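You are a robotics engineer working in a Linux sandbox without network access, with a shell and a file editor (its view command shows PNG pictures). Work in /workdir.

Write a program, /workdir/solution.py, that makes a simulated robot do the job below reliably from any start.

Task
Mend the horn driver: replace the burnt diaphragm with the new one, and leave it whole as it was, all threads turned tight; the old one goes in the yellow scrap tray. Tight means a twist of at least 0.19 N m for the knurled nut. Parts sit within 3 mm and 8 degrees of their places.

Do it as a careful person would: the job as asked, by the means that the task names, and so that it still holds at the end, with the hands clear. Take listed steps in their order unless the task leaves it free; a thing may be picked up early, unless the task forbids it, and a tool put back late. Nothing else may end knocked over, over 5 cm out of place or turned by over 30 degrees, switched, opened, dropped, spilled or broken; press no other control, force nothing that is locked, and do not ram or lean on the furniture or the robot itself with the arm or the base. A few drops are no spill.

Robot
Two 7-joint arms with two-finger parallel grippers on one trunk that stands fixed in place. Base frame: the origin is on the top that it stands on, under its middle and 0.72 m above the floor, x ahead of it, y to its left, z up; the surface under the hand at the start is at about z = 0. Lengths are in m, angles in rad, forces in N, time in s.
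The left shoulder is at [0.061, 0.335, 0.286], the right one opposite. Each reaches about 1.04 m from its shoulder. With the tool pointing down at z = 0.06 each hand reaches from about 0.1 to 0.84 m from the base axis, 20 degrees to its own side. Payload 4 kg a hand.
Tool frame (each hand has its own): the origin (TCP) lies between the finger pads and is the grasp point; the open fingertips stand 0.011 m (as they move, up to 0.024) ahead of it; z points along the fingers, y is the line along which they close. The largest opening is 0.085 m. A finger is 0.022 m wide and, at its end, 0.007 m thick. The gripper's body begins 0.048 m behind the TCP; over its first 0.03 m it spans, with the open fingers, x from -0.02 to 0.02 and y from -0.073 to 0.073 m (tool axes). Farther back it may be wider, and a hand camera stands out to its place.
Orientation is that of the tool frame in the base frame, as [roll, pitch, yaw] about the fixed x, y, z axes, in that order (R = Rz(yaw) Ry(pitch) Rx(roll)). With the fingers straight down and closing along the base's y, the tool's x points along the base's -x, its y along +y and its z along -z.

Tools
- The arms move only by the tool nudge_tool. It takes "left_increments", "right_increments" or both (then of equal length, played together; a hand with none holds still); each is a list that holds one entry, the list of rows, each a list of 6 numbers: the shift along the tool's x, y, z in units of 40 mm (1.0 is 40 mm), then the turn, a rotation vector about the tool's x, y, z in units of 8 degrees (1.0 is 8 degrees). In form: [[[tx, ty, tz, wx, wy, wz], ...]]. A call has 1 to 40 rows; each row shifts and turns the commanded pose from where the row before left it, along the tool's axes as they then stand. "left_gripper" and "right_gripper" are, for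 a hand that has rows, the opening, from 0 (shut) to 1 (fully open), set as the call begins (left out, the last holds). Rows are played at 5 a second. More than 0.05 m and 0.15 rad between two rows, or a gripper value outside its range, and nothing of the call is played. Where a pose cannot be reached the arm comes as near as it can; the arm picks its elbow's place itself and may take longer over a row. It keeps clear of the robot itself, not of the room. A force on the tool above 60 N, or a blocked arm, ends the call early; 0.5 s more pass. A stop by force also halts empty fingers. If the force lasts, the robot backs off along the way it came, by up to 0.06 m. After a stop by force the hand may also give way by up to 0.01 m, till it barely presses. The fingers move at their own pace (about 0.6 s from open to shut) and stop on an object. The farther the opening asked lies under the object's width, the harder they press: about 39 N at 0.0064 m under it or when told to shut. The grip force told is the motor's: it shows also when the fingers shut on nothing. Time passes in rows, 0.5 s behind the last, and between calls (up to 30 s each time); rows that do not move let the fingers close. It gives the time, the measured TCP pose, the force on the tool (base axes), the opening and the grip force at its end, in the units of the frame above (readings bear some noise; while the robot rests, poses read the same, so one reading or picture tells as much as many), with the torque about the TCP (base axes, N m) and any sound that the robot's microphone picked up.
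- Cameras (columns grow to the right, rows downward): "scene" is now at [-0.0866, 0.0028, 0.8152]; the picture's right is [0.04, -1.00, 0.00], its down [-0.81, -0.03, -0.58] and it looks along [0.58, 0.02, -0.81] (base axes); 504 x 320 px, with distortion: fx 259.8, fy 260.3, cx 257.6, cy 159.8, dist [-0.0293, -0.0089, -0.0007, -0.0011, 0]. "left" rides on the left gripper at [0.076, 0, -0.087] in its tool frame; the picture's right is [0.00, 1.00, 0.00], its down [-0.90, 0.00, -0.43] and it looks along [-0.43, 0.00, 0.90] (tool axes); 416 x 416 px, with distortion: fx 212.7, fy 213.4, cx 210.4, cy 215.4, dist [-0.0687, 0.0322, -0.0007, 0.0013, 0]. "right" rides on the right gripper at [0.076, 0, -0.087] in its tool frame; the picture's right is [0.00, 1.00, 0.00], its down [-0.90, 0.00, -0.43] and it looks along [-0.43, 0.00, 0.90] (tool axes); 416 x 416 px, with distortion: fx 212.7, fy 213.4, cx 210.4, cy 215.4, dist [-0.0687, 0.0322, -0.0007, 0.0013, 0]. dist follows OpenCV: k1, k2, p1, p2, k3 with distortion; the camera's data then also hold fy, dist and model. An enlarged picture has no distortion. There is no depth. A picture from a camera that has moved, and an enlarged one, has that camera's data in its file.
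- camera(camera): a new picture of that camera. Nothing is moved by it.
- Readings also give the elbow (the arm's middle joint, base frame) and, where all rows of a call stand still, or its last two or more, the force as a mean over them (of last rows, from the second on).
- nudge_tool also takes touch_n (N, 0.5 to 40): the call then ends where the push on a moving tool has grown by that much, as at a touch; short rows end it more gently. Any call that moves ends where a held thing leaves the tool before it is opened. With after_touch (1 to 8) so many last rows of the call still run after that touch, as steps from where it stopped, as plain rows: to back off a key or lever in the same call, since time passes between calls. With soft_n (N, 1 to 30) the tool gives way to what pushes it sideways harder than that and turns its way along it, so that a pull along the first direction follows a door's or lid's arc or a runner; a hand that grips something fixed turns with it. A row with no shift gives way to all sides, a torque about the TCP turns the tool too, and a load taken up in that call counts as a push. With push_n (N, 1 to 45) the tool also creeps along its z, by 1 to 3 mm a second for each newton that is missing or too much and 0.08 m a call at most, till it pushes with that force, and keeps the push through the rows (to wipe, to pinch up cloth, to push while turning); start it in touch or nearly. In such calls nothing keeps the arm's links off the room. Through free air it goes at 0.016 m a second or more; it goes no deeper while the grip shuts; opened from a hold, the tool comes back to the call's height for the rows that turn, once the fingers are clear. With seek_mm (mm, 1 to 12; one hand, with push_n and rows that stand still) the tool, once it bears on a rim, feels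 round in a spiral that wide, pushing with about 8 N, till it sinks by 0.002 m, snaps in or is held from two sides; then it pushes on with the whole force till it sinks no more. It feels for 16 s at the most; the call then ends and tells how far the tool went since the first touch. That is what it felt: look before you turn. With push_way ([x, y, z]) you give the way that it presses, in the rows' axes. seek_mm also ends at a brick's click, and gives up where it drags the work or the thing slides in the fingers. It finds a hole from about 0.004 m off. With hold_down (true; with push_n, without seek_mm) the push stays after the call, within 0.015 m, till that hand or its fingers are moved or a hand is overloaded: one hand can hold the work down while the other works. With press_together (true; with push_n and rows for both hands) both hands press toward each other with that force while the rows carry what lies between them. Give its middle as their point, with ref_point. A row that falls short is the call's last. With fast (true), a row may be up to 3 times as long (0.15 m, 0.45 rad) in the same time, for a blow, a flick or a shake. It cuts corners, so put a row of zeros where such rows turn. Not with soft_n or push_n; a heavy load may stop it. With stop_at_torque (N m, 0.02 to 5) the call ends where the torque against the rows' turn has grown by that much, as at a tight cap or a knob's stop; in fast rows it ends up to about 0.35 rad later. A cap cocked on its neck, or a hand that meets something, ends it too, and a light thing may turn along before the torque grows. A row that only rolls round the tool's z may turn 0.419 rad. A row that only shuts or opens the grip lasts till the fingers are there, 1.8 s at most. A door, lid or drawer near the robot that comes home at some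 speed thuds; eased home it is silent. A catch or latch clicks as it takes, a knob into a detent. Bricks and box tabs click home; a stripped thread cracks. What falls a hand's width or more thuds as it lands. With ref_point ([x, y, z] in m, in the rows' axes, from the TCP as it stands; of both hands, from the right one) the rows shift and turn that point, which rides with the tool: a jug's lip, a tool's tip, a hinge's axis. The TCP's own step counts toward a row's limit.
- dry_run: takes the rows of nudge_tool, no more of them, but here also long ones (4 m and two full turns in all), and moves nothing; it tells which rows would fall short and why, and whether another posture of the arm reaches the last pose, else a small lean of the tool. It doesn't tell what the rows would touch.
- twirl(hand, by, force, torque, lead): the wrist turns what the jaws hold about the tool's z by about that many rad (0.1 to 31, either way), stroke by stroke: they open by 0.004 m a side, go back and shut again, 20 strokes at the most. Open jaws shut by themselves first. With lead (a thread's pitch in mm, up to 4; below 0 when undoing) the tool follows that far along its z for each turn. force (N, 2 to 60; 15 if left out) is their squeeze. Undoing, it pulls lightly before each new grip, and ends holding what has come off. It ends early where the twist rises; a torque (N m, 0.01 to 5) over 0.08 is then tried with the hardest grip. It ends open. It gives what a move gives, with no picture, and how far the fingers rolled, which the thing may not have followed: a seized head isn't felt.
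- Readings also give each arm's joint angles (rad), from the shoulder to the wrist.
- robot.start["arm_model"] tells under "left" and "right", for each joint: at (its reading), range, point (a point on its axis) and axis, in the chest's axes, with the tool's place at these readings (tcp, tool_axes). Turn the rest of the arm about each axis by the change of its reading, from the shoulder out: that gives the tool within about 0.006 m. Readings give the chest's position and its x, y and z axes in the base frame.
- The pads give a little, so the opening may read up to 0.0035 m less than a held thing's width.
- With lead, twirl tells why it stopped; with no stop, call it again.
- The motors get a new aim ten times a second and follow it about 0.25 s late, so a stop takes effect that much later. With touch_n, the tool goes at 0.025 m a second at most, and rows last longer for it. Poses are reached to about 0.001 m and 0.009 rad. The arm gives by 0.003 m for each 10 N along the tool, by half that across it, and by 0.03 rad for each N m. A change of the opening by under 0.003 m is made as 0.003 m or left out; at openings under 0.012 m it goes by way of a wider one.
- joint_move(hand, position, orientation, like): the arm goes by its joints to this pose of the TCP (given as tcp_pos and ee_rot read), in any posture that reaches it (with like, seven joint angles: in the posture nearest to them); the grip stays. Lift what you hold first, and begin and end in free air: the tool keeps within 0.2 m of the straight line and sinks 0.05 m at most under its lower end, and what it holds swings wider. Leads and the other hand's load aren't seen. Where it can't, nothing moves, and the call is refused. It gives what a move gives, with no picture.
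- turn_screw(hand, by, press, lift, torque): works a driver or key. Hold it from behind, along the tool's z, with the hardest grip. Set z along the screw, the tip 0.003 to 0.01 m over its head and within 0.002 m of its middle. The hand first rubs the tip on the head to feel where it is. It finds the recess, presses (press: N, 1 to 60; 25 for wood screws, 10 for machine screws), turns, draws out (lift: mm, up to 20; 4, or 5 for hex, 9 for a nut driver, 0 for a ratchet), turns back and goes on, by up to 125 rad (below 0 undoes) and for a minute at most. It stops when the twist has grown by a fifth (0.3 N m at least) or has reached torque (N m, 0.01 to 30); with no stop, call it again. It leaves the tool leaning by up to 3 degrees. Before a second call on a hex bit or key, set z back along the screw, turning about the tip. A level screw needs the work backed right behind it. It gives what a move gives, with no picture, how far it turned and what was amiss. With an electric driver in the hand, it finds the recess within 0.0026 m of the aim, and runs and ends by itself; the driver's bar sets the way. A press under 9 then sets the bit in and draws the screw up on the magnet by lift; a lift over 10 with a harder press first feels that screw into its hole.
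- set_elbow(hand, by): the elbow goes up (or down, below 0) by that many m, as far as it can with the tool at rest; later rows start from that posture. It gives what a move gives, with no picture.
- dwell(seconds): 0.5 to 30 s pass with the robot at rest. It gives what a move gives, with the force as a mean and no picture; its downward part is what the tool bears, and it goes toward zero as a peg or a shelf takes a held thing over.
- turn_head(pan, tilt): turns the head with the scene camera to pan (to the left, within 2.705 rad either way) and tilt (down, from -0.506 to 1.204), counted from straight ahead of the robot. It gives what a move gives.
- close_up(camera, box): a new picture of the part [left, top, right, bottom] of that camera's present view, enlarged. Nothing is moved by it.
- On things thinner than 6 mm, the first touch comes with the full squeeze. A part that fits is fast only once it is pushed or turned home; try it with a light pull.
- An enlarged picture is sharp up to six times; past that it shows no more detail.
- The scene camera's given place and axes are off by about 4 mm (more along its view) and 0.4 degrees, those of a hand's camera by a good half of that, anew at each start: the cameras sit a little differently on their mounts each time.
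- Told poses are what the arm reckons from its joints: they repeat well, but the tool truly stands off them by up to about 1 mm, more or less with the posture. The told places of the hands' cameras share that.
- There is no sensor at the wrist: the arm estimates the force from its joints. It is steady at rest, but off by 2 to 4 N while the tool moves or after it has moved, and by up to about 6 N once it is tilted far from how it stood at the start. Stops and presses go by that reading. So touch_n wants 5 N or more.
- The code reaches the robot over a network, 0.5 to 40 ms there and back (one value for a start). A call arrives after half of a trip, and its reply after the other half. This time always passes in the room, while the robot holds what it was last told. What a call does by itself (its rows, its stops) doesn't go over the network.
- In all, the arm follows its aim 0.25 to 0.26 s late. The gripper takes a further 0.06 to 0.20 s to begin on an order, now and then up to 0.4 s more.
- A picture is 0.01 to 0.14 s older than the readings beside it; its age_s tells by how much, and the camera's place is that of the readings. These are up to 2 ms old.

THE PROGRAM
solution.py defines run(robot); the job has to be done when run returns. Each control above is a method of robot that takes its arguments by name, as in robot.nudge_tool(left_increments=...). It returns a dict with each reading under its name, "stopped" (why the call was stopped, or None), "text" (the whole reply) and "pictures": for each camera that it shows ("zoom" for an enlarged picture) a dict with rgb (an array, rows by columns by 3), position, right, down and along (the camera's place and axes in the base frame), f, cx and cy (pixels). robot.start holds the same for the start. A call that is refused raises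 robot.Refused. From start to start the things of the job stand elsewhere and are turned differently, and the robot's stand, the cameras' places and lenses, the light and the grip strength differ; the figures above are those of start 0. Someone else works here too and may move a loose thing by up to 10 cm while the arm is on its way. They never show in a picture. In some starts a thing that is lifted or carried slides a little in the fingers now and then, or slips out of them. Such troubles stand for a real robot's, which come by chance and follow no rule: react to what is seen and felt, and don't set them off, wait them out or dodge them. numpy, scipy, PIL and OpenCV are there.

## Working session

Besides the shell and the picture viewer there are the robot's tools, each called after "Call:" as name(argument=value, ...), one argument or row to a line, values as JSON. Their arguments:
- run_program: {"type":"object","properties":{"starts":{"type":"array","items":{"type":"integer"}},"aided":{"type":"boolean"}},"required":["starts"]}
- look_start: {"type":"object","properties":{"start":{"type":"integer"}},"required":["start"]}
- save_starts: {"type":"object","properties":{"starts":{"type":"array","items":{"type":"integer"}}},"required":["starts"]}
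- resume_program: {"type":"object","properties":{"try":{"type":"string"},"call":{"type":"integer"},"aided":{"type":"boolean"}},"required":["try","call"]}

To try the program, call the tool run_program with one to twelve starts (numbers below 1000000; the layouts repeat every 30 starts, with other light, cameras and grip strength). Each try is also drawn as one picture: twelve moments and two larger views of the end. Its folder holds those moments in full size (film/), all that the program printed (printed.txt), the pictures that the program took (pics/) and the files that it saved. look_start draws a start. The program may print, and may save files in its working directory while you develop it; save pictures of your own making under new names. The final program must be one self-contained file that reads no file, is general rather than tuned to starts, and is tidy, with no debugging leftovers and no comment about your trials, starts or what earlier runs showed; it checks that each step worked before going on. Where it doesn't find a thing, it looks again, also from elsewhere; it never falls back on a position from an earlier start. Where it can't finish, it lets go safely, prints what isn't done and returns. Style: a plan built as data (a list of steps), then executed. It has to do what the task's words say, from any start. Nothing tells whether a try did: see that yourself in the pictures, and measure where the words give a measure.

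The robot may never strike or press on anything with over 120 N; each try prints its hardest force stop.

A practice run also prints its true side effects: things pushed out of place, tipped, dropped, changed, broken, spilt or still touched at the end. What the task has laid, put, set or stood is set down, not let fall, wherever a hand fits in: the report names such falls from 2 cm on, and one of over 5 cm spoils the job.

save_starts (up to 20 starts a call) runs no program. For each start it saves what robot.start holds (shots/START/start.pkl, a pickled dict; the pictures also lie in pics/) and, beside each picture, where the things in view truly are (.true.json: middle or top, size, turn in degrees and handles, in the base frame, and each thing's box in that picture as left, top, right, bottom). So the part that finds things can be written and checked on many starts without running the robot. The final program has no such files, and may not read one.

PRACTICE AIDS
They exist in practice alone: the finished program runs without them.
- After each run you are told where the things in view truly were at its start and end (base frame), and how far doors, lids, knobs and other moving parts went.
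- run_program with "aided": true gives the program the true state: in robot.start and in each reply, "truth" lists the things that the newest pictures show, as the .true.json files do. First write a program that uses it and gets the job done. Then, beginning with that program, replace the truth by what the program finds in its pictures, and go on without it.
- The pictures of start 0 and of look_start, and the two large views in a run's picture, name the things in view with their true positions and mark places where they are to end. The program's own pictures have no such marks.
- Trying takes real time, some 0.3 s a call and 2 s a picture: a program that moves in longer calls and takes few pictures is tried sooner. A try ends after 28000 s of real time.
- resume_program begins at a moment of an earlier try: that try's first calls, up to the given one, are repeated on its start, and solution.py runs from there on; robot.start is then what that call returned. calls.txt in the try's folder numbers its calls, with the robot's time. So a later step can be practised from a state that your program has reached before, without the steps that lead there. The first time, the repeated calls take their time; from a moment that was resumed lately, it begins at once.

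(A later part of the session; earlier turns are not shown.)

```bash
cd /workdir/dev && wc -l *.py && cat p1.py
```

```text
   10 build.py
   21 e1.py
   25 e2.py
   22 e3.py
   56 e4.py
   83 harness.py
   49 lib0.py
   27 lib1.py
  522 p1.py
  401 p2.py
   16 t1.py
   28 t2.py
   45 t3.py
   22 t4.py
   13 t5.py
   15 v0.py
  127 vis.py
    7 x1.py
 1489 total
"""Mend the horn driver: take it apart, scrap the burnt diaphragm, rebuild it with the new one.

One hand does the work. Its camera is calibrated on the driver's nuts; after that each part is
measured where it lies, again in the fingers, and once more where it has been put.
Lengths are in metres. A part's frame lies in the middle of its top face, with x along its length.
"""
import cv2
import numpy as np
from scipy.ndimage import gaussian_filter1d
from scipy.spatial.transform import Rotation

MM = 1e-3
UP = np.array([0.0, 0.0, 1.0])

# The driver's dimensions. Heights count from the top of the tightened nuts.
STUD_OFFSET = 43 * MM
STUD_TIP = -1 * MM
MAT = -78 * MM
BOARD_THICKNESS = 12 * MM
MAGNET_RADIUS = 61 * MM
TRAY_DEPTH = 20 * MM
PITCH = 1 * MM
THREAD_LENGTH = 6 * MM

# Heights of the TCP, counted in the same way.
OVERVIEW = 0.24
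CARRY = 0.045
INSPECT = 0.028

SHOULDER = np.array([0.061, 0.335])
FULL_GAP = 85 * MM
SQUEEZE = 8 * MM            # how far under a part's width the fingers are told to close
HALF_STROKE = 0.59          # rad; any farther and a finger meets the cover's boss
ATTEMPTS = 5
GOOD_FIT = 0.55             # share of a contour that has to lie on edges of the picture

# How far a fit may stray from its guess: shift along, then turn about, x, y and z.
FREE = (0.02, 0.02, 0.01, 0.2, 0.2, 0.3)
LEVEL = (0.02, 0.02, 0.01, 1e-6, 1e-6, 0.3)


class Trouble(Exception):
    """A step did not work out; it may be tried again."""


# ---------------------------------------------------------------- geometry

def turn(vector):
    return Rotation.from_rotvec(vector).as_matrix()


def turn_vector(matrix):
    return Rotation.from_matrix(matrix).as_rotvec()


def wrap(angle):
    return (angle + np.pi) % (2 * np.pi) - np.pi


class Pose:
    """A frame: its origin, and its axes as the columns of a matrix."""

    def __init__(self, at, axes=np.eye(3)):
        self.at, self.axes = np.array(at, float), np.array(axes, float)

    def __call__(self, points):
        return np.asarray(points) @ self.axes.T + self.at

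    def __matmul__(self, other):
        return Pose(self(other.at), self.axes @ other.axes)

    def inverse(self):
        return Pose(-self.at @ self.axes, self.axes.T)

    def nudged(self, change):
        return Pose(self.at + change[:3], turn(change[3:6]) @ self.axes)

    def change_to(self, other):
        return np.r_[other.at - self.at, turn_vector(other.axes @ self.axes.T)]

    def raised(self, by):
        return Pose(self.at + UP * by, self.axes)

    def at_height(self, z):
        return self.raised(z - self.at[2])

    def spun(self, angle):
        return Pose(self.at, turn(UP * angle) @ self.axes)

    def levelled(self):
        return Pose(self.at).spun(self.yaw)

    def apart(self, other):
        return np.linalg.norm((other.at - self.at)[:2])

    @property
    def yaw(self):
        return np.arctan2(self.axes[1, 0], self.axes[0, 0])

    @property
    def tilt(self):
        return np.arccos(min(1.0, abs(self.axes[2, 2])))


def pointing_down(height, along=0.0):
    """The tool over a frame's origin, fingers towards it, camera on the side of its x."""
    return Pose((along, 0, height), np.diag([1.0, -1.0, -1.0]))


def outside(corners, point):
    """Distance of a point from a polygon, seen from above; below zero inside it."""
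    return -cv2.pointPolygonTest(np.float32(corners[:, :2]), (float(point[0]), float(point[1])), True)


# ---------------------------------------------------------------- shapes
# A contour has one row for each point: its place, then the direction that leads off the face.

def ring(radius, at=(0, 0, 0), count=32, hole=False):
    angle = np.arange(count) * 2 * np.pi / count
    way = np.column_stack([np.cos(angle), np.sin(angle), np.zeros(count)])
    return np.hstack([way * radius + at, -way if hole else way])


def polygon(corners, z=0.0):
    rows = []
    for a, b in zip(corners, np.roll(corners, -1, 0)):
        length = np.linalg.norm(b - a)
        count = max(1, round(length / (2 * MM)))
        way = np.array([b[1] - a[1], a[0] - b[0], 0]) / length
        rows += [np.r_[a + (b - a) * (i + 0.5) / count, z, way] for i in range(count)]
    return np.array(rows)


def oblong(half_x, half_y, at=(0, 0, 0)):
    corners = np.array([[1, 1], [-1, 1], [-1, -1], [1, -1]]) * [half_x, half_y]
    return polygon(corners + at[:2], at[2])


def at_studs(contour):
    return np.vstack([contour + [side * STUD_OFFSET, 0, 0, 0, 0, 0] for side in (-1, 1)])


def flange():
    quarter = MM * np.array([(55.6, 0), (55.3, 4.6), (53.6, 8.9), (49.6, 12.9), (41.6, 17.05),
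                             (31.3, 20.95), (22.2, 23.7), (14.1, 25.25), (7.3, 25.7), (0, 25.8)])
    half = np.vstack([quarter, (quarter * [-1, 1])[-2:0:-1]])
    return polygon(np.vstack([half, -half]))


class Shape:
    """A kind of part: its rim, the other edges of its face, its thickness and its colour.

    The colour is a range of log(red / green) and a range of log(green / blue).
    """

    def __init__(self, rim, details, thickness, redness, yellowness, is_round=False):
        self.rim, self.contour = rim, np.vstack([rim, *details])
        self.thickness, self.is_round = thickness, is_round
        self.colour = np.array([redness, yellowness])
        self.radius = np.linalg.norm(rim[:, :2], axis=1).max()
        self.width = np.ptp(rim[:, 1])

    def band(self, offset):
        return self.rim[:, :3] + self.rim[:, 3:] * offset

    def tint(self, rgb):
        """How well colours agree with this shape's, from 0 to 1."""
        ratios = -np.diff(np.log(rgb + 4.0), axis=-1)
        beyond = np.maximum(self.colour[:, 0] - ratios, ratios - self.colour[:, 1]).max(-1)
        return np.clip(1 - beyond / 0.12, 0, 1)


HOLES = at_studs(ring(3.55 * MM, hole=True))
BORE = ring(3.33 * MM, hole=True)
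NUT_RIM = ring(12.95 * MM, count=48)
STUD_TIPS = at_studs(ring(2.03 * MM, (0, 0, STUD_TIP)))
GRILLE = [oblong(14 * MM, 1 * MM, (0, y * MM, 5 * MM)) for y in (-8, 0, 8)]

NUT = Shape(NUT_RIM, [BORE], 14 * MM, (-0.1, 0.7), (0.45, 2.5), is_round=True)
COVER = Shape(flange(), [HOLES], 8 * MM, (-0.05, 0.32), (0.05, 0.8))
SPACER = Shape(flange(), [HOLES, ring(19.1 * MM, hole=True)], 8 * MM, (0.7, 2.5), (-0.3, 0.45))
BURNT = Shape(flange(), [HOLES], 8 * MM, (0.38, 1.0), (-0.1, 0.55))
NEW = Shape(flange(), [HOLES], 8 * MM, (-1.2, 0.0), (-1.2, -0.2))
TRAY = Shape(oblong(74.5 * MM, 47 * MM), [], 24 * MM, (0.0, 0.5), (0.7, 3.0))
DRIVER = Shape(at_studs(NUT_RIM), [at_studs(BORE), ring(20 * MM, (0, 0, 4 * MM)), *GRILLE],
               -MAT, (-0.1, 0.7), (0.45, 2.5))


# ---------------------------------------------------------------- vision

class View:
    """A picture with its camera. The mount is the camera's shift and turn from its told place."""

    def __init__(self, picture, mount):
        self.rgb = np.asarray(picture["rgb"], np.float32)
        axes = np.column_stack([picture[key] for key in ("right", "down", "along")])
        self.told = Pose(picture["position"], turn(turn_vector(axes)))
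        self.focal = np.array([picture["f"], picture.get("fy", picture["f"])])
        self.middle = np.array([picture["cx"], picture["cy"]])
        self.size = np.array(self.rgb.shape[1::-1])
        self.dist = picture.get("dist")
        self.remount(mount)

    def remount(self, mount):
        self.pose = self.told @ Pose(mount[:3], turn(mount[3:]))

    def project(self, points):
        local = (np.asarray(points) - self.pose.at) @ self.pose.axes
        flat = local[..., :2] / np.maximum(local[..., 2:], MM)
        if self.dist is not None:
            k1, k2, p1, p2, k3 = self.dist
            x, y = np.moveaxis(np.clip(flat, -1.3, 1.3), -1, 0)
            r2 = x * x + y * y
            radial = 1 + r2 * (k1 + r2 * (k2 + r2 * k3))
            flat = np.stack([x * radial + 2 * p1 * x * y + p2 * (r2 + 2 * x * x),
                             y * radial + 2 * p2 * x * y + p1 * (r2 + 2 * y * y)], -1)
        return flat * self.focal + self.middle

    def shows(self, pixels):
        return np.all((pixels >= 1) & (pixels <= self.size - 2), axis=-1)

    def colours(self, pixels):
        return cv2.remap(self.rgb, np.float32(pixels), None, cv2.INTER_LINEAR,
                         borderMode=cv2.BORDER_REPLICATE)

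    def flattened(self, frame, half, cell):
        """The picture redrawn on a frame's plane: colours, what is in view, and the grid."""
        count = int(half / cell)
        x, y = np.meshgrid(*[np.arange(-count, count + 1) * cell] * 2)
        grid = np.dstack([x, y, np.zeros_like(x)])
        pixels = self.project(frame(grid))
        return self.colours(pixels), self.shows(pixels), grid


class Edges:
    """For each point of a contour, the first clear edge met on the way out from the face."""

    def __init__(self, view, pose, contour, reach):
        points, ways = pose(contour[:, :3]), contour[:, 3:] @ pose.axes.T
        pixels = view.project(points)
        along = view.project(points + np.cross(pose.axes[:, 2], ways) * MM) - pixels
        along /= np.linalg.norm(along, axis=1, keepdims=True) + 1e-9
        normal = along[:, ::-1] * [1, -1]
        outward = np.sum((view.project(points + ways * MM) - pixels) * normal, 1)
        normal *= np.sign(outward)[:, None]
        self.scale = float(np.median(np.abs(outward))) / MM
        self.span = float(np.clip(reach * self.scale, 2.0, 80.0))

        steps = np.arange(-self.span - 2, self.span + 2.01, 0.5)
        line = pixels[:, None] + normal[:, None] * steps[None, :, None]
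        profile = np.mean([view.colours(line + along[:, None] * side)
                           for side in (-1.5, -0.5, 0.5, 1.5)], axis=0)
        slope = 2 * np.linalg.norm(gaussian_filter1d(profile, 1.6, axis=1, order=1), axis=2)
        inner = slope[:, 1:-1] * (np.abs(steps[1:-1]) <= self.span)
        peaks = (inner >= slope[:, :-2]) & (inner > slope[:, 2:])
        peaks &= inner > np.maximum(0.3 * inner.max(1, keepdims=True), 4.0)
        first = peaks.argmax(1) + 1
        a, b, c = (slope[np.arange(len(first)), first + k] for k in (-1, 0, 1))
        offset = steps[first] + 0.25 * (a - c) / np.minimum(a - 2 * b + c, -1e-6)

        shown = view.shows(pixels)
        found = peaks.any(1) & shown
        self.view, self.shown = view, shown.sum()
        self.points, self.normal = contour[found, :3], normal[found]
        self.pixels = (pixels + normal * offset[:, None])[found]

    def misses(self, pose):
        return np.sum((self.view.project(pose(self.points)) - self.pixels) * self.normal, 1)


def solve(misses, start, spread, width):
    """Least squares that discounts misses over the width and keeps the unknowns near zero."""
    x, spread = np.array(start, float), np.asarray(spread)
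    for _ in range(4):
        now = misses(x)
        slopes = np.column_stack([(misses(x + 1e-5 * way) - now) / 1e-5 for way in np.eye(len(x))])
        weight = 1 / (1 + (now / width) ** 2) ** 2
        normal = slopes.T @ (slopes * weight[:, None]) + np.diag(spread ** -2.0)
        x -= np.linalg.solve(normal, slopes.T @ (weight * now) + x / spread ** 2)
    return x


def fit(view, contour, guess, spread, reaches=(5, 3, 2, 1, 0.6, 0.35)):
    """Draw a contour onto a picture's edges, looking ever fewer mm around it.

    Gives the pose and the share of the contour that lies on edges.
    """
    change = np.zeros(6)
    for reach in reaches:
        edges = Edges(view, guess.nudged(change), contour, reach * MM)
        change = solve(lambda x: edges.misses(guess.nudged(x)), change, spread, 0.6 * edges.span)
    pose = guess.nudged(change)
    hits = np.sum(np.abs(edges.misses(pose)) < max(0.9, 0.3 * MM * edges.scale))
    return pose, hits / max(edges.shown, 0.7 * len(contour))


def edge_field(rgb):
    """Edge directions as doubled angles, of length near 1 where the edge is clear."""
    smooth = cv2.GaussianBlur(rgb, (0, 0), 0.8)
    gy, gx = np.gradient(smooth, axis=(0, 1))
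    xx, yy, xy = (cv2.GaussianBlur(product.sum(2), (0, 0), 1.0)
                  for product in (gx * gx, gy * gy, gx * gy))
    return np.dstack([xx - yy, 2 * xy]) / (xx + yy + 30.0)[..., None]


def candidates(view, shape, frame, radius, swing=np.pi / 2, count=2):
    """The likeliest poses of a shape on a frame's plane, within a radius of its origin."""
    cell = 1.5 * MM
    margin = int((shape.radius + 6 * MM) / cell) + 1
    rgb, shown, grid = view.flattened(frame, radius + (margin + 1) * cell, cell)
    field = np.float32(np.dstack([edge_field(rgb), shape.tint(rgb)]) * shown[..., None])
    sight = frame.inverse()(view.pose.at)
    points = shape.contour[:, :3] - shape.contour[:, 2:3] * sight / sight[2]
    ways = np.arctan2(shape.contour[:, 4], shape.contour[:, 3])
    angles = [0.0] if shape.is_round else np.linspace(-swing, swing, 2 * int(swing / 0.085) + 1)
    scores = []
    for angle in angles:
        template = np.zeros((2 * margin + 1, 2 * margin + 1, 3), np.float32)
        for where, layer, value in ((points, 0, 0.65 * np.cos(2 * (ways + angle))),
                                    (points, 1, 0.65 * np.sin(2 * (ways + angle))),
                                    (shape.band(-4 * MM), 2, 0.35), (shape.band(5 * MM), 2, -0.2)):
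            x, y, _ = np.rint(where @ turn(UP * angle).T / cell).astype(int).T + margin
            np.add.at(template[..., layer], (y, x), value / len(where))
        scores.append(cv2.matchTemplate(field, template, cv2.TM_CCORR))
    best, which = np.max(scores, 0), np.argmax(scores, 0)
    poses = []
    for _ in range(count):
        _, score, _, (x, y) = cv2.minMaxLoc(best)
        if score > 0.2:
            poses.append(frame @ Pose(grid[y + margin, x + margin]).spun(angles[which[y, x]]))
        cv2.circle(best, (x, y), 12, 0.0, -1)
    return poses


def measure(view, shape, guess, radius, swing=np.pi / 2, spread=FREE):
    """The pose of a shape that lies near the guess, level or leaning; None if it isn't there."""
    leans = [(0, 0, 0)]
    if spread is FREE:
        leans += [(0, 0.4, 0), (0, -0.4, 0), (0.4, 0, 0), (-0.4, 0, 0)]
    best, best_share = None, GOOD_FIT
    for lean in leans:
        for start in candidates(view, shape, guess @ Pose((0, 0, 0), turn(lean)), radius, swing):
            pose, share = fit(view, shape.contour, start, spread)
            face = view.colours(view.project(pose(shape.band(-4 * MM)))[None])
            if share > best_share and shape.tint(face).mean() > 0.4:
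                best, best_share = pose, share
            if best_share > 0.72:
                return best
    return best


class Eye:
    """One of the robot's cameras, on the head or on a hand."""

    def __init__(self, robot, name, hand=None):
        self.robot, self.name, self.hand = robot, name, hand
        self.mount = np.zeros(6)
        self.finder = self.whole()
        self.offset = hand.pose.inverse() @ self.finder.told if hand else None

    def whole(self):
        return View(self.robot.camera(camera=self.name)["pictures"][self.name], self.mount)

    def close_up(self, frame, radius):
        """An enlarged picture of a disc around a frame's origin."""
        finder = self.finder
        if self.hand:
            finder.told = self.hand.pose @ self.offset
            finder.remount(self.mount)
        pixels = np.clip(finder.project(frame(ring(radius)[:, :3])), 0, finder.size)
        low, high = pixels.min(0), pixels.max(0)
        half = finder.size / 2 * np.clip(np.max((high - low) / finder.size), 1 / 6, 0.95)
        middle = np.clip((low + high) / 2, half, finder.size - half)
        box = [int(round(value)) for value in np.r_[middle - half, middle + half]]
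        return View(self.robot.close_up(camera=self.name, box=box)["pictures"]["zoom"], self.mount)


class Mat:
    """The board's mat as seen from above: its outline and how much bare room each point has."""

    CELL = 2 * MM

    def __init__(self, view, frame, taken):
        rgb, shown, self.grid = view.flattened(frame, 0.26, self.CELL)
        shade = cv2.GaussianBlur(np.log(rgb + 10.0), (0, 0), 1.0)
        slope = np.hypot(*np.gradient(shade, axis=(0, 1))).max(2)
        distance = np.linalg.norm(self.grid, axis=2) - MAGNET_RADIUS
        collar = (distance > 12 * MM) & (distance < 30 * MM) & shown
        off = shade - np.median(shade[collar], axis=0)
        bare = (shown & (slope < 0.035) & (distance > 12 * MM)
                & (np.ptp(off, axis=2) < 0.22) & (np.abs(off.mean(2)) < 0.6))
        bare = cv2.morphologyEx(np.uint8(bare), cv2.MORPH_OPEN, np.ones((5, 5), np.uint8))
        labels = cv2.connectedComponents(bare, connectivity=4)[1]
        near = np.flatnonzero(np.bincount(labels[collar]) > 0.08 * collar.sum())
        bare = np.uint8(np.isin(labels, near[near > 0]))
        if not bare.any():
            raise Trouble("no bare mat is seen around the driver")
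        x, y = cv2.convexHull(cv2.findNonZero(bare))[:, 0].T
        self.frame, self.outline = frame, frame(self.grid[y, x])
        for corners in taken:
            cv2.fillConvexPoly(bare, self.cells(frame.inverse()(corners), len(bare)), 0)
        self.bare = bare

    def cells(self, points, size):
        return np.int32(np.rint(points[:, :2] / self.CELL) + size // 2)

    def reserve(self, shape):
        """Set aside a spot with room for a part and the fingers; gives the part's pose there."""
        room = cv2.distanceTransform(self.bare, cv2.DIST_L2, 5) * self.CELL
        fingers = oblong(14 * MM, shape.width / 2 + 14 * MM)[:, :3]
        options = []
        for angle in np.arange(4) * np.pi / 4:
            footprint = np.zeros((61, 61), np.uint8)
            for corners in (shape.band(0), fingers):
                cv2.fillConvexPoly(footprint, self.cells(corners @ turn(UP * angle).T, 61), 1)
            spare = cv2.erode(room, footprint)
            merit = np.minimum(spare, 18 * MM) - 0.02 * np.linalg.norm(self.grid, axis=2)
            _, best, _, (x, y) = cv2.minMaxLoc(np.where(spare > 0, merit, -1.0))
            options.append((best - 2 * MM * np.sin(angle), Pose(self.grid[y, x]).spun(angle)))
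        best, spot = max(options, key=lambda option: option[0])
        if best < -0.5:
            raise Trouble("there is no room on the mat")
        for corners in (shape.band(0), fingers):
            cv2.fillConvexPoly(self.bare, self.cells(spot(corners), len(self.bare)), 0)
        return (self.frame @ spot).raised(shape.thickness)


# ---------------------------------------------------------------- motion

def fingertips(gap):
    """How far the fingertips stand ahead of the TCP at an opening."""
    return MM * np.interp(gap / MM, (0, 26, 40, 52, 64, 85), (24.2, 24, 22.6, 20.5, 17.9, 11))


class Hand:
    """One arm. Rows count from the commanded pose, which the aim keeps track of."""

    def __init__(self, robot, side):
        self.robot, self.side = robot, side
        self.sign = 1 if side == "left" else -1
        self.read(robot.start)
        self.aim = self.pose

    def read(self, reply):
        def reading(name):
            return np.array(reply[f"{self.side}_{name}"], float)
        axes = Rotation.from_euler("xyz", reading("ee_rot")).as_matrix()
        self.pose = Pose(reading("tcp_pos"), axes)
        self.gap = float(reading("finger_gap"))
        self.force, self.torque = reading("ft_force"), reading("wrist_torque")
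        self.wrist = -self.sign * reading("joint angles")[6]

    def bearing(self, pose):
        x, y = pose.at[:2] - SHOULDER * [1, self.sign]
        return np.arctan2(y, x)

    def wrist_at(self, pose):
        """About where the last joint stands at a pose; it can't pass half a turn."""
        return wrap(pose.yaw - self.bearing(pose))

    def play(self, rows, gap=None, **stops):
        """Play rows of metres and radians. Tells whether all of them ran."""
        units = np.repeat([40 * MM, np.radians(8)], 3)
        for first in range(0, len(rows), 40):
            order = {f"{self.side}_increments": [np.round(rows[first:first + 40] / units, 6).tolist()]}
            if gap is not None:
                order[f"{self.side}_gripper"] = min(1.0, float(gap / FULL_GAP))
            reply = self.robot.nudge_tool(**order, **stops)
            self.read(reply)
            if reply["stopped"]:
                return False
        return True

    def move(self, *targets, gap=None, pace=35 * MM, rate=0.14, rest=0, trust=0.35, **stops):
        """Set the fingers, then go straight from target to target. Tells whether it got there.

        The trust is how far the aim is drawn to the measured pose afterwards; 0 suits contact.
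        """
        rows = [] if gap is None else [np.zeros(6)]
        here = self.aim
        wrist = self.wrist + wrap(self.wrist_at(here) - self.wrist)
        for target in targets:
            start = here
            spin = self.wrist_at(target) + self.bearing(target) - wrist - self.bearing(start)
            if abs(wrap(spin)) < 0.2 and abs(wrist) > 2.8 and abs(self.wrist_at(target)) > 2.8:
                spin = wrap(spin)
            wrist += spin - self.bearing(target) + self.bearing(start)
            change = start.spun(spin).change_to(target)
            count = int(np.ceil(max(np.linalg.norm(change[:3]) / pace,
                                    (abs(spin) + np.linalg.norm(change[3:])) / rate, 1)))
            for share in np.arange(1, count + 1) / count:
                there = start.spun(spin * share).nudged(change * share)
                step, here = here.inverse() @ there, there
                rows.append(np.r_[step.at, turn_vector(step.axes)])
        if rate > 0.15:
            stops["fast"] = True
        arrived = self.play(np.array(rows + [np.zeros(6)] * rest), gap, **stops)
        slip = here.change_to(self.pose)
        astray = np.linalg.norm(slip[:3]) > 5 * MM or np.linalg.norm(slip[3:]) > 0.08
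        self.aim = here.nudged(slip * trust) if arrived else self.pose
        return arrived and not astray

    def grip(self, gap):
        self.play(np.zeros((1, 6)), gap)

    def settle_at(self, target, tolerance=0.4 * MM):
        """Go to a pose in free air and trim until the tool stands there closely."""
        for _ in range(5):
            self.move(target, pace=10 * MM, trust=0.6)
            off = self.pose.change_to(target)
            if np.hypot(*off[:2]) + 0.5 * STUD_OFFSET * abs(off[5]) < tolerance:
                break

    def feel(self, target, force=7.0, pace=4 * MM):
        """Go towards a pose until something is touched. Gives the distance that was left."""
        way = target.at - self.aim.at
        way /= np.linalg.norm(way) + 1e-9
        arrived = self.move(target, pace=pace, trust=0.0, touch_n=force)
        left = float((target.at - self.pose.at) @ way)
        if not arrived:
            self.aim = Pose(target.at - way * left, target.axes)
        return left
```

```bash
cd /workdir/dev && cat p2.py harness.py build.py x1.py
```

```text
# ---------------------------------------------------------------- the job

SHAPES = {"near nut": NUT, "far nut": NUT, "cover": COVER, "spacer": SPACER,
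          "burnt diaphragm": BURNT, "new diaphragm": NEW, "scrap tray": TRAY}

# Where each part belongs, in the driver's frame.
SEATS = {"near nut": (-STUD_OFFSET, 0, 0), "far nut": (STUD_OFFSET, 0, 0),
         "cover": (0, 0, -14 * MM), "spacer": (0, 0, -22 * MM),
         "burnt diaphragm": (0, 0, -30 * MM), "new diaphragm": (0, 0, -30 * MM)}


class Job:
    """What is known about the work, and the steps of the plan."""

    def __init__(self, robot):
        self.robot = robot
        self.hand = self.eye = None
        self.driver = None      # frame between the tops of the tightened nuts
        self.mat = None
        self.places = {}        # where each part was last seen
        self.spots = {}         # where parts are to be laid aside
        self.held = None        # name of the part in the fingers
        self.hold = None        # its pose in the tool's frame

    def seat(self, name):
        return self.driver @ Pose(SEATS[name])

    def level(self, height):
        return self.driver.at[2] + height

    # ------------------------------------------------------------ getting about

    def travel(self, target, gap=None, rest=0):
        """Go to a pose over the top of the work: up, across, down."""
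        aim = self.hand.aim
        height = max(self.level(CARRY), aim.at[2], target.at[2])
        way = [aim.at_height(height), target.at_height(height)]
        way = [pose for pose, end in zip(way, (aim, target)) if height - end.at[2] > MM] + [target]
        if not self.hand.move(*way, gap=gap, rate=0.14 if self.held else 0.26, rest=rest):
            raise Trouble("the hand did not get where it was sent")

    def handy(self, poses):
        """Of several tool poses, one within the wrist's range that has the camera over the mat."""
        def cost(pose):
            wrist = abs(self.hand.wrist_at(pose))
            overhang = outside(self.mat.outline, (pose @ self.eye.offset).at) if self.mat else 0.0
            return 0.1 * wrist + 6 * max(0.0, wrist - 2.65) + 25 * max(0.0, overhang)
        return min(poses, key=cost)

    def overview(self, shift=(0, 0, 0), other_side=False):
        """A picture of the whole board from high above."""
        above = self.driver @ Pose(shift) @ pointing_down(OVERVIEW)
        sides = sorted((above.spun(np.pi / 2), above.spun(-np.pi / 2)),
                       key=lambda pose: abs(self.hand.wrist_at(pose)))
        self.travel(sides[other_side], gap=None if self.held else FULL_GAP, rest=1)
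        return self.eye.whole()

    # ------------------------------------------------------------ finding things

    def see(self, name, guess, radius, swing=np.pi / 2):
        """Measure a part near a guess, from where the hand is."""
        shape = SHAPES[name]
        view = self.eye.close_up(guess, shape.radius + radius)
        return measure(view, shape, guess, radius, swing, LEVEL if shape is TRAY else FREE)

    def spot_in(self, view, name):
        """Pick a part out of an overview and confirm it in a close-up."""
        shape = SHAPES[name]
        twins = [place for other, place in self.places.items()
                 if other != name and SHAPES[other] is shape]
        for floor, radius in ((MAT, 0.3), (MAT - BOARD_THICKNESS, 0.3), (MAT / 2, 0.1), (MAT / 6, 0.08)):
            for guess in candidates(view, shape, self.driver.raised(floor + shape.thickness), radius, count=4):
                pose = self.see(name, guess, 15 * MM, swing=0.35)
                if (pose and self.level(MAT - 20 * MM) < pose.at[2] < self.level(30 * MM)
                        and pose.tilt < 0.8 and all(pose.apart(twin) > shape.radius for twin in twins)):
                    return pose
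        return None

    def search(self, name):
        """Look for a part on and around the board, from one place after another."""
        for shift, other_side in (((0, 0, 0), False), ((0.08, 0, 0), True), ((-0.08, 0, 0), True)):
            pose = self.spot_in(self.overview(shift, other_side), name)
            if pose:
                self.places[name] = pose
                return pose
        raise Trouble(f"the {name} is nowhere to be seen")

    def locate(self, name):
        """Measure a loose part from close by; search for it if it isn't where it was."""
        for _ in range(3):
            guess = self.places[name]
            grasp = self.grasp_for(name, guess.levelled())
            self.travel((grasp @ Pose((-25 * MM, 0, 0))).raised(70 * MM), gap=FULL_GAP, rest=1)
            pose = self.see(name, guess, 18 * MM)
            if pose:
                self.places[name] = pose
                return pose
            self.search(name)
        raise Trouble(f"the {name} can't be made out from close by")

    def find_driver(self):
        """The driver's rough pose, by the head's camera."""
        height = BOARD_THICKNESS - MAT
        for pan in (0.0, 0.7, -0.7):
            self.robot.turn_head(pan=pan, tilt=0.95)
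            self.robot.dwell(seconds=0.5)
            head = Eye(self.robot, "scene")
            for distance in (0.3, 0.6):
                patch = Pose((0, 0, height)).spun(pan) @ Pose((distance, 0, 0))
                for guess in candidates(head.close_up(patch, 0.25), DRIVER, patch, 0.2, count=3):
                    pose = measure(head.close_up(guess, 0.08), DRIVER, guess, 15 * MM, 0.35, LEVEL)
                    if pose:
                        return pose.at_height(height)
        raise Trouble("the horn driver is nowhere to be seen")

    def look_at_stack(self, name):
        """From the pose for fitting a plate: measure the studs anew, and the plate on them."""
        self.travel(self.driver @ pointing_down(INSPECT), gap=FULL_GAP, rest=2)
        view = self.eye.close_up(self.driver.raised(-14 * MM), 62 * MM)
        studs, share = fit(view, STUD_TIPS, self.driver, (MM, MM, 0.05 * MM, 1e-6, 1e-6, 0.02), (0.9, 0.6, 0.35))
        if share > 0.7 and studs.apart(self.driver) < 1.2 * MM:
            self.driver = studs.at_height(self.driver.at[2])
        return measure(view, SHAPES[name], self.seat(name), 4 * MM, swing=0.0)

    def is_seated(self, name, pose):
        seat = self.seat(name)
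        return bool(pose and pose.apart(seat) < 2.5 * MM and pose.tilt < 0.06
                    and abs(pose.at[2] - seat.at[2]) < 2.5 * MM)

    # ------------------------------------------------------------ taking and putting

    def grasp_for(self, name, pose):
        """The tool's pose for taking a part across its width."""
        shape = SHAPES[name]
        lean = np.cross(UP, pose.axes[:, 2])
        angle = 0.0 if pose.tilt < 0.05 else max(min(pose.tilt, 0.23), pose.tilt - 0.12)
        frame = pose.nudged(np.r_[0, 0, 0, lean / (np.linalg.norm(lean) + 1e-9) * (angle - pose.tilt)])
        depth = shape.thickness - (3 * MM if shape.is_round else 2.2 * MM)
        count = 12 if shape.is_round else 2
        grasps = [frame @ pointing_down(fingertips(shape.width) - depth).spun(spin)
                  for spin in np.arange(count) * 2 * np.pi / count]

        tips = np.array([(x * 11 * MM, y * (shape.width / 2 + 11 * MM), fingertips(shape.width))
                         for x in (-1, 1) for y in (-1, 1)])
        things = [place(SHAPES[other].band(0)) for other, place in self.places.items() if other != name]
        things.append(self.driver(ring(MAGNET_RADIUS + 10 * MM)[:, :3]))
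        rooms = [min(15 * MM, *(abs(outside(thing, tip)) for thing in things for tip in grasp(tips)))
                 for grasp in grasps]
        grasp = self.handy([grasp for grasp, room in zip(grasps, rooms) if room > max(rooms) - MM])
        floor = pose(shape.band(0) - UP * shape.thickness)[:, 2].min()
        return grasp @ Pose((0, 0, min(0.0, grasp(tips)[:, 2].min() - floor - 0.5 * MM)))

    def close_on(self, name, pose):
        """Shut the fingers on a part that is at a pose."""
        self.hand.grip(SHAPES[name].width - SQUEEZE)
        self.held, self.hold = name, self.hand.pose.inverse() @ pose
        self.hold.at[1] = 0.0
        self.check_grip()

    def check_grip(self):
        if abs(self.hand.gap - SHAPES[self.held].width) > 4 * MM:
            raise Trouble(f"the {self.held} is not in the fingers")

    def look_in_hand(self):
        """Measure how the held part sits in the fingers."""
        self.check_grip()
        for radius in (6 * MM, 25 * MM):
            pose = self.see(self.held, self.hand.pose @ self.hold, radius, swing=0.3)
            if pose:
                self.hold = self.hand.pose.inverse() @ pose
                return
        raise Trouble(f"the {self.held} can't be made out in the fingers")

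    def take(self, name, pose):
        """Grip a part that was just measured, and lift it clear."""
        shape = SHAPES[name]
        grasp = self.grasp_for(name, pose)
        self.travel(grasp @ Pose((0, 0, -32 * MM)), gap=shape.width + 10 * MM)
        if self.hand.feel(grasp) > 2 * MM:
            raise Trouble(f"the fingers met something on the way to the {name}")
        self.close_on(name, pose)
        clear = max(15 * MM, self.level(8 * MM) + shape.thickness - pose.at[2])
        on_studs = pose.apart(self.driver) < MAGNET_RADIUS
        self.hand.move(self.hand.aim.raised(clear), pace=(5 if on_studs else 15) * MM, rest=1)
        self.look_in_hand()

    def take_squarely(self, name):
        """Pick a loose part up; set it down and take it again if it hangs badly."""
        shape = SHAPES[name]
        for _ in range(3):
            self.take(name, self.locate(name))
            if self.holds_squarely():
                return
            self.set_down(self.spots.get(name) or self.mat.reserve(shape))
        raise Trouble(f"the {name} won't sit squarely in the fingers")

    def holds_squarely(self):
        shape = SHAPES[self.held]
        depth = fingertips(shape.width) - self.hold.at[2]
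        return self.hold.tilt < 0.09 and abs(self.hold.at[0]) < 7 * MM and depth > 3 * MM

    def carrying(self, pose):
        """The tool's pose that brings the held part to a pose."""
        if SHAPES[self.held].is_round:
            return (pose.spun(self.hold.yaw)) @ self.hold.inverse()
        return pose.spun(np.pi * (self.hold.axes[0, 0] < 0)) @ self.hold.inverse()

    def let_go(self):
        self.places[self.held] = self.hand.pose @ self.hold
        self.hand.grip(SHAPES[self.held].width + 8 * MM)
        self.held = None
        self.hand.move(self.hand.aim.raised(30 * MM), pace=15 * MM)

    def lower_onto(self, spot):
        """Lower the held part, which is over a spot, till it bears; then let go."""
        tool = self.handy([self.carrying(spot), self.carrying(spot.spun(np.pi))])
        self.travel(tool.raised(30 * MM))
        self.check_grip()
        early = self.hand.feel(tool.raised(-6 * MM), pace=3 * MM) - 6 * MM
        self.check_grip()
        if early > 5 * MM:
            raise Trouble(f"something lies where the {self.held} was to go")
        self.let_go()

    def set_down(self, spot):
        self.travel(self.handy([self.carrying(spot), self.carrying(spot.spun(np.pi))]).raised(60 * MM), rest=1)
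        self.look_in_hand()
        self.lower_onto(spot)

    def plan_spots(self, view):
        """Share the bare mat out among the parts that are still to come off."""
        taken = [place(SHAPES[name].band(0)) for name, place in self.places.items() if name != self.held]
        self.mat = Mat(view, self.driver.raised(MAT), taken)
        for name in ("cover", "spacer", "near nut", "far nut"):
            if name == self.held or self.places[name].apart(self.driver) < MAGNET_RADIUS:
                self.spots[name] = self.mat.reserve(SHAPES[name])

    def slip_onto_studs(self, name, spin=0.0):
        """Bring the held part's holes over the studs and slide it down. Gives its height over its seat."""
        shape, seat = SHAPES[name], self.seat(name).spun(spin)
        entry = seat.at_height(self.level(STUD_TIP) + shape.thickness)
        self.travel(self.carrying(entry.raised(8 * MM)), rest=2)
        for x, y in ((0, 0), (0, 0), (1, 0), (-1, 0), (0, 1), (0, -1)):
            self.look_in_hand()
            shift = Pose((x * MM, y * MM, 0))
            self.hand.settle_at(self.carrying((entry @ shift).raised(2 * MM)))
            self.check_grip()
            height = self.hand.feel(self.carrying((seat @ shift).raised(-MM)), force=6.0, pace=2 * MM) - MM
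            self.check_grip()
            if seat.at[2] + height < entry.at[2] - 4 * MM:
                return height
            self.hand.move(self.hand.aim.raised(7 * MM), rest=2)
        raise Trouble(f"the {name} does not go onto the studs")

    # ------------------------------------------------------------ turning nuts

    def on_nut(self, name, height, spin):
        """The tool's pose for gripping a nut that stands so high over its seat."""
        return (self.seat(name) @ pointing_down(fingertips(NUT.width) - 11 * MM + height)).spun(spin)

    def stroke(self, name, height, way):
        """Swing back with open fingers, grip, and turn a nut: way 1 undoes it, -1 does it up."""
        rise = way * PITCH * HALF_STROKE / np.pi
        swung = self.hand.move(self.on_nut(name, height, -way * HALF_STROKE), gap=NUT.width + 5 * MM,
                               rate=0.42, trust=0.2)
        if not (swung and self.hand.move(self.on_nut(name, height + rise, way * HALF_STROKE),
                                         gap=NUT.width - SQUEEZE, rate=0.42, trust=0.0)):
            raise Trouble(f"the hand was stopped at the {name}")
        return height + rise

    # ------------------------------------------------------------ steps

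    def survey(self):
        """Find the driver, choose the hand, and find the mat, the tray and the new diaphragm."""
        self.driver = self.find_driver()
        if not self.hand:
            hands = [Hand(self.robot, side) for side in ("left", "right")]
            self.hand, idle = hands if self.driver.at[1] > 0 else hands[::-1]
            aside = Pose((0.32, idle.sign * 0.48, 0.42), idle.aim.axes)
            idle.move(idle.aim.at_height(0.42), aside.spun(idle.bearing(aside) - idle.bearing(idle.aim)))
            self.eye = Eye(self.robot, self.hand.side, self.hand)
        if abs(self.hand.wrist_at(self.driver)) > np.pi / 2:
            self.driver = self.driver.spun(np.pi)
        view = self.overview()
        pose = measure(self.eye.close_up(self.driver, 0.09), DRIVER, self.driver, 30 * MM, 0.35, LEVEL)
        if not pose:
            raise Trouble("the hand's camera doesn't find the driver")
        self.driver = pose.at_height(self.driver.at[2])
        self.places = {name: self.seat(name) for name in SEATS if name != "new diaphragm"}
        found = {name: self.spot_in(view, name) for name in ("new diaphragm", "scrap tray")}
        for name, pose in found.items():
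            self.places[name] = pose or self.search(name)
        self.plan_spots(view)

    def calibrate(self):
        """Work out the camera's mount and the driver's pose from views of the nuts and a touch."""
        bores, sightings = at_studs(BORE), []
        for spin, height, along in ((1.4, 0.16, -0.04), (-1.4, 0.05, -0.03), (0.0, 0.1, -0.06), (0.0, INSPECT, 0.0)):
            spin *= -np.sign(self.hand.wrist_at(self.driver))
            self.travel(self.driver.spun(spin) @ pointing_down(height, along), gap=FULL_GAP, rest=2)
            view = self.eye.close_up(self.driver, 64 * MM)
            pose = measure(view, DRIVER, self.driver, 14 * MM, 0.1, LEVEL)
            if not pose:
                raise Trouble("the nuts can't be made out from close by")
            pose = fit(view, bores, pose, FREE, (1, 0.6, 0.35))[0]
            sightings.append(Edges(view, pose, bores, 0.35 * MM))

        tips = fingertips(0.0)
        over_nut = self.driver @ pointing_down(tips, STUD_OFFSET + 3 * MM)
        self.travel(over_nut.raised(20 * MM))
        self.hand.grip(0.0)
        if self.hand.feel(over_nut.raised(-8 * MM), pace=1.5 * MM) < 2 * MM:
            raise Trouble("the nut's top wasn't felt")
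        top = self.hand.pose.at[2] - tips
        self.hand.move(over_nut.raised(20 * MM))
        guess = self.driver.at_height(top)

        def driver(x):
            return guess.nudged(np.r_[x[6:8], 0, 0, 0, x[8]])

        def misses(x):
            for edges in sightings:
                edges.view.remount(x[:6])
            return np.concatenate([edges.misses(driver(x)) / edges.scale / MM for edges in sightings])

        x = np.zeros(9)
        for width in (20.0, 0.5):
            x = solve(misses, x, [3 * MM] * 3 + [0.006] * 3 + [0.02, 0.02, 0.2], width)
        if np.median(np.abs(misses(x))) > 0.3 or np.abs(x[:3]).max() > 10 * MM:
            raise Trouble("the views of the nuts don't agree")
        self.eye.mount, self.driver = x[:6], driver(x)

    def unscrew(self, name):
        """Undo a nut and lay it on the mat."""
        self.plan_spots(self.overview())
        self.travel(self.on_nut(name, 25 * MM, -HALF_STROKE), gap=NUT.width + 5 * MM)
        if self.hand.feel(self.on_nut(name, 0.0, -HALF_STROKE)) > 2 * MM:
            raise Trouble(f"the fingers met something on the way to the {name}")
        height = 0.0
        for _ in range(70):
            height = self.stroke(name, min(height, THREAD_LENGTH), 1)
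            if height > THREAD_LENGTH:
                before = self.hand.pose.at[2]
                self.hand.move(self.hand.aim.raised(4 * MM), trust=0.0)
                if self.hand.pose.at[2] - before > 2.3 * MM:
                    break
                self.hand.move(self.hand.aim.raised(-4 * MM), trust=0.0)
        else:
            raise Trouble(f"the {name} doesn't come off")
        self.close_on(name, self.seat(name).raised(height + 4 * MM))
        self.hand.move(self.hand.aim.raised(12 * MM), pace=4 * MM, rest=1)
        self.look_in_hand()
        self.set_down(self.spots[name])

    def lift_off(self, name):
        pose = self.look_at_stack(name)
        if self.is_seated(name, pose):
            self.take(name, pose.levelled().at_height(self.seat(name).at[2]))
        else:
            self.take(name, self.locate(name))

    def lay_aside(self, name):
        """Lift a plate off the studs and lay it on the mat."""
        self.plan_spots(self.overview())
        self.lift_off(name)
        self.set_down(self.spots[name])

    def scrap(self, name):
        """Lift a plate off the studs and lay it in the tray."""
        tray = self.search("scrap tray")
        self.lift_off(name)
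        self.set_down(tray.at_height(self.level(MAT) + TRAY.thickness - TRAY_DEPTH + SHAPES[name].thickness))

    def put_on(self, name):
        """Put a plate onto the studs."""
        self.take_squarely(name)
        self.slip_onto_studs(name)
        self.let_go()
        if not self.is_seated(name, self.look_at_stack(name)):
            raise Trouble(f"the {name} isn't on its seat")

    def start_nut(self, name):
        self.take_squarely(name)
        self.slip_onto_studs(name, HALF_STROKE)


PLAN = [
    ("survey",),
    ("calibrate",),
    ("unscrew", "near nut"),
    ("unscrew", "far nut"),
    ("lay_aside", "cover"),
    ("lay_aside", "spacer"),
    ("scrap", "burnt diaphragm"),
    ("put_on", "new diaphragm"),
    ("put_on", "spacer"),
    ("put_on", "cover"),
    ("start_nut", "near nut"),
]

# ======================================================= development harness (not part of the final program)
import pickle, base64, time, traceback, copy
np.set_printoptions(precision=2,suppress=True,linewidth=220)
Pose.__repr__=lambda s:'(%.1f %.1f %.1f y%.1f t%.1f,%.1f)'%(*(s.at*1000),np.degrees(s.yaw),*np.degrees(s.axes[:2,2]))
LOG=open('log.txt','w')
class Spy:
    n=0; clock=0; last=None
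    def __init__(s,robot): s.r=robot; s.start=robot.start; s.Refused=robot.Refused
    def __getattr__(s,k):
        f=getattr(s.r,k)
        def g(**a):
            Spy.n+=1
            r=f(**a); Spy.clock=r.get('clock',Spy.clock); Spy.last=r
            if 'clock' in r:
                ex=[l for l in r['text'].split('\n') if not l.startswith(('left','right','chest','head','clock'))]
                if ex: log('  !',[e[:110] for e in ex])
            return r
        return g
def log(*a): print('#%d %.0fs'%(Spy.n,Spy.clock),*a,file=LOG,flush=True)
NAMES={id(v):k for k,v in list(globals().items()) if isinstance(v,Shape)}
TRUE={'NUT':'knurled nut','COVER':'driver cover','SPACER':'fibre spacer','BURNT':'burnt diaphragm','NEW':'diaphragm','TRAY':'scrap tray','DRIVER':'driver magnet'}
_fit=fit; SH=[]
def fit(*a,**k):
    r=_fit(*a,**k); SH.append(round(float(r[1]),2))
    if a[1] is STUD_TIPS: log('  studs',r)
    return r
_measure=measure
def measure(view,shape,guess,*a,**k):
    SH.clear(); t=time.process_time(); r=_measure(view,shape,guess,*a,**k)
    tr=[(t_['centre'][:2],t_['foot_top_z'],t_['yaw'],t_['tilt']) for t_ in (Spy.last or {}).get('truth',[]) if t_['name']==TRUE.get(NAMES[id(shape)])]
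    log('  measure',NAMES[id(shape)],guess,'->',r,SH[:10],tr or '','cpu%.1f'%(time.process_time()-t)); return r
_play=Hand.play
def play(s,rows,gap=None,**k):
    r=_play(s,rows,gap,**k); log('    play',len(rows),gap and round(gap*1000,1),k or '',r,s.pose,'gap%.1f'%(s.gap*1000),s.force,s.torque,'q7 %.2f'%s.wrist); return r
Hand.play=play
def traced(cls,name,after=lambda s:''):
    f=getattr(cls,name)
    def g(s,*a,**k):
        r=f(s,*a,**k); log('  '+name,*[x for x in a if isinstance(x,(str,Pose))],'->',r,after(s)); return r
    setattr(cls,name,g)
traced(Hand,'feel'); traced(Hand,'settle_at',lambda s:s.pose); traced(Job,'look_in_hand',lambda s:s.hold)
traced(Job,'calibrate',lambda s:(s.eye.mount*1000,s.driver))
def _spots(s):
    cv2.imwrite('mat_%03d.png'%Spy.n,s.mat.bare*255); return s.spots
traced(Job,'plan_spots',_spots)
def flat(o):
    if isinstance(o,Pose): return ('P',o.at,o.axes)
    if isinstance(o,dict): return {k:flat(v) for k,v in o.items()}
    if isinstance(o,Mat): return ('M',flat({k:v for k,v in o.__dict__.items() if k!='grid'}))
    return o
def unflat(o):
    if isinstance(o,tuple) and o[0]=='P': return Pose(*o[1:])
    if isinstance(o,tuple) and o[0]=='M':
        m=Mat.__new__(Mat); m.__dict__=unflat(o[1]); c=len(m.bare)//2
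        x,y=np.meshgrid(*[np.arange(-c,c+1)*Mat.CELL]*2); m.grid=np.dstack([x,y,0*x]); return m
    if isinstance(o,dict): return {k:unflat(v) for k,v in o.items()}
    return o
def save_state(job,i):
    if not job.eye: return
    d={k:v for k,v in job.__dict__.items() if k not in ('robot','hand','eye','idle')}
    pickle.dump(flat(dict(job=d,side=job.hand.side,aim=job.hand.aim,mount=job.eye.mount,n=Spy.n,step=i)),open('state_%02d.pkl'%i,'wb'))
    log('STATE',i,'call',Spy.n)
def restore(job,robot):
    import zlib
    d=unflat(pickle.loads(zlib.decompress(base64.b64decode(STATE)))); Spy.n=d['n']
    job.__dict__.update(d['job']); job.hand=Hand(robot,d['side']); job.hand.aim=d['aim']
    job.eye=Eye(robot,d['side'],job.hand); job.eye.mount=d['mount']
    return d['step']
def run(robot):
    robot=Spy(robot); job=Job(robot); first=restore(job,robot) if STATE else 0
    t0=time.time()
    try:
        for i,(step,*args) in list(enumerate(PLAN))[first:LAST]:
            log('STEP',step,args,'real %.0f'%(time.time()-t0))
            if 'carry_out' in globals():
                if not carry_out(job,step,args): print('FAILED',step,args); return
            else: getattr(job,step)(*args)
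            save_state(job,i+1)
        if 'extra' in globals(): extra(job,robot)
        print('finished; real %.0f'%(time.time()-t0))
    except Exception:
        print(traceback.format_exc()[-700:]); log(traceback.format_exc())
import sys,base64,zlib,argparse
a=argparse.ArgumentParser();a.add_argument('--state');a.add_argument('--last',type=int,default=99);a.add_argument('--extra');a.add_argument('--final',action='store_true');a=a.parse_args()
D='/workdir/dev/'
s=open(D+'p1.py').read()+open(D+'p2.py').read()
if not a.final:
    s+=open(D+'harness.py').read()
    s+='STATE=%r\nLAST=%d\n'%(base64.b64encode(zlib.compress(open(a.state,'rb').read())) if a.state else None,a.last)
    if a.extra: s+=open(D+a.extra).read()
compile(s,'s','exec')
open('/workdir/solution.py','w').write(s)
def extra(job,robot):
    log('STEP pick')
    job.take_squarely('new diaphragm')
    job.travel(job.carrying(job.driver.raised(0.03)),rest=2)
    job.look_in_hand()
    job.set_down(job.spots['cover'])
    job.locate('new diaphragm')
```

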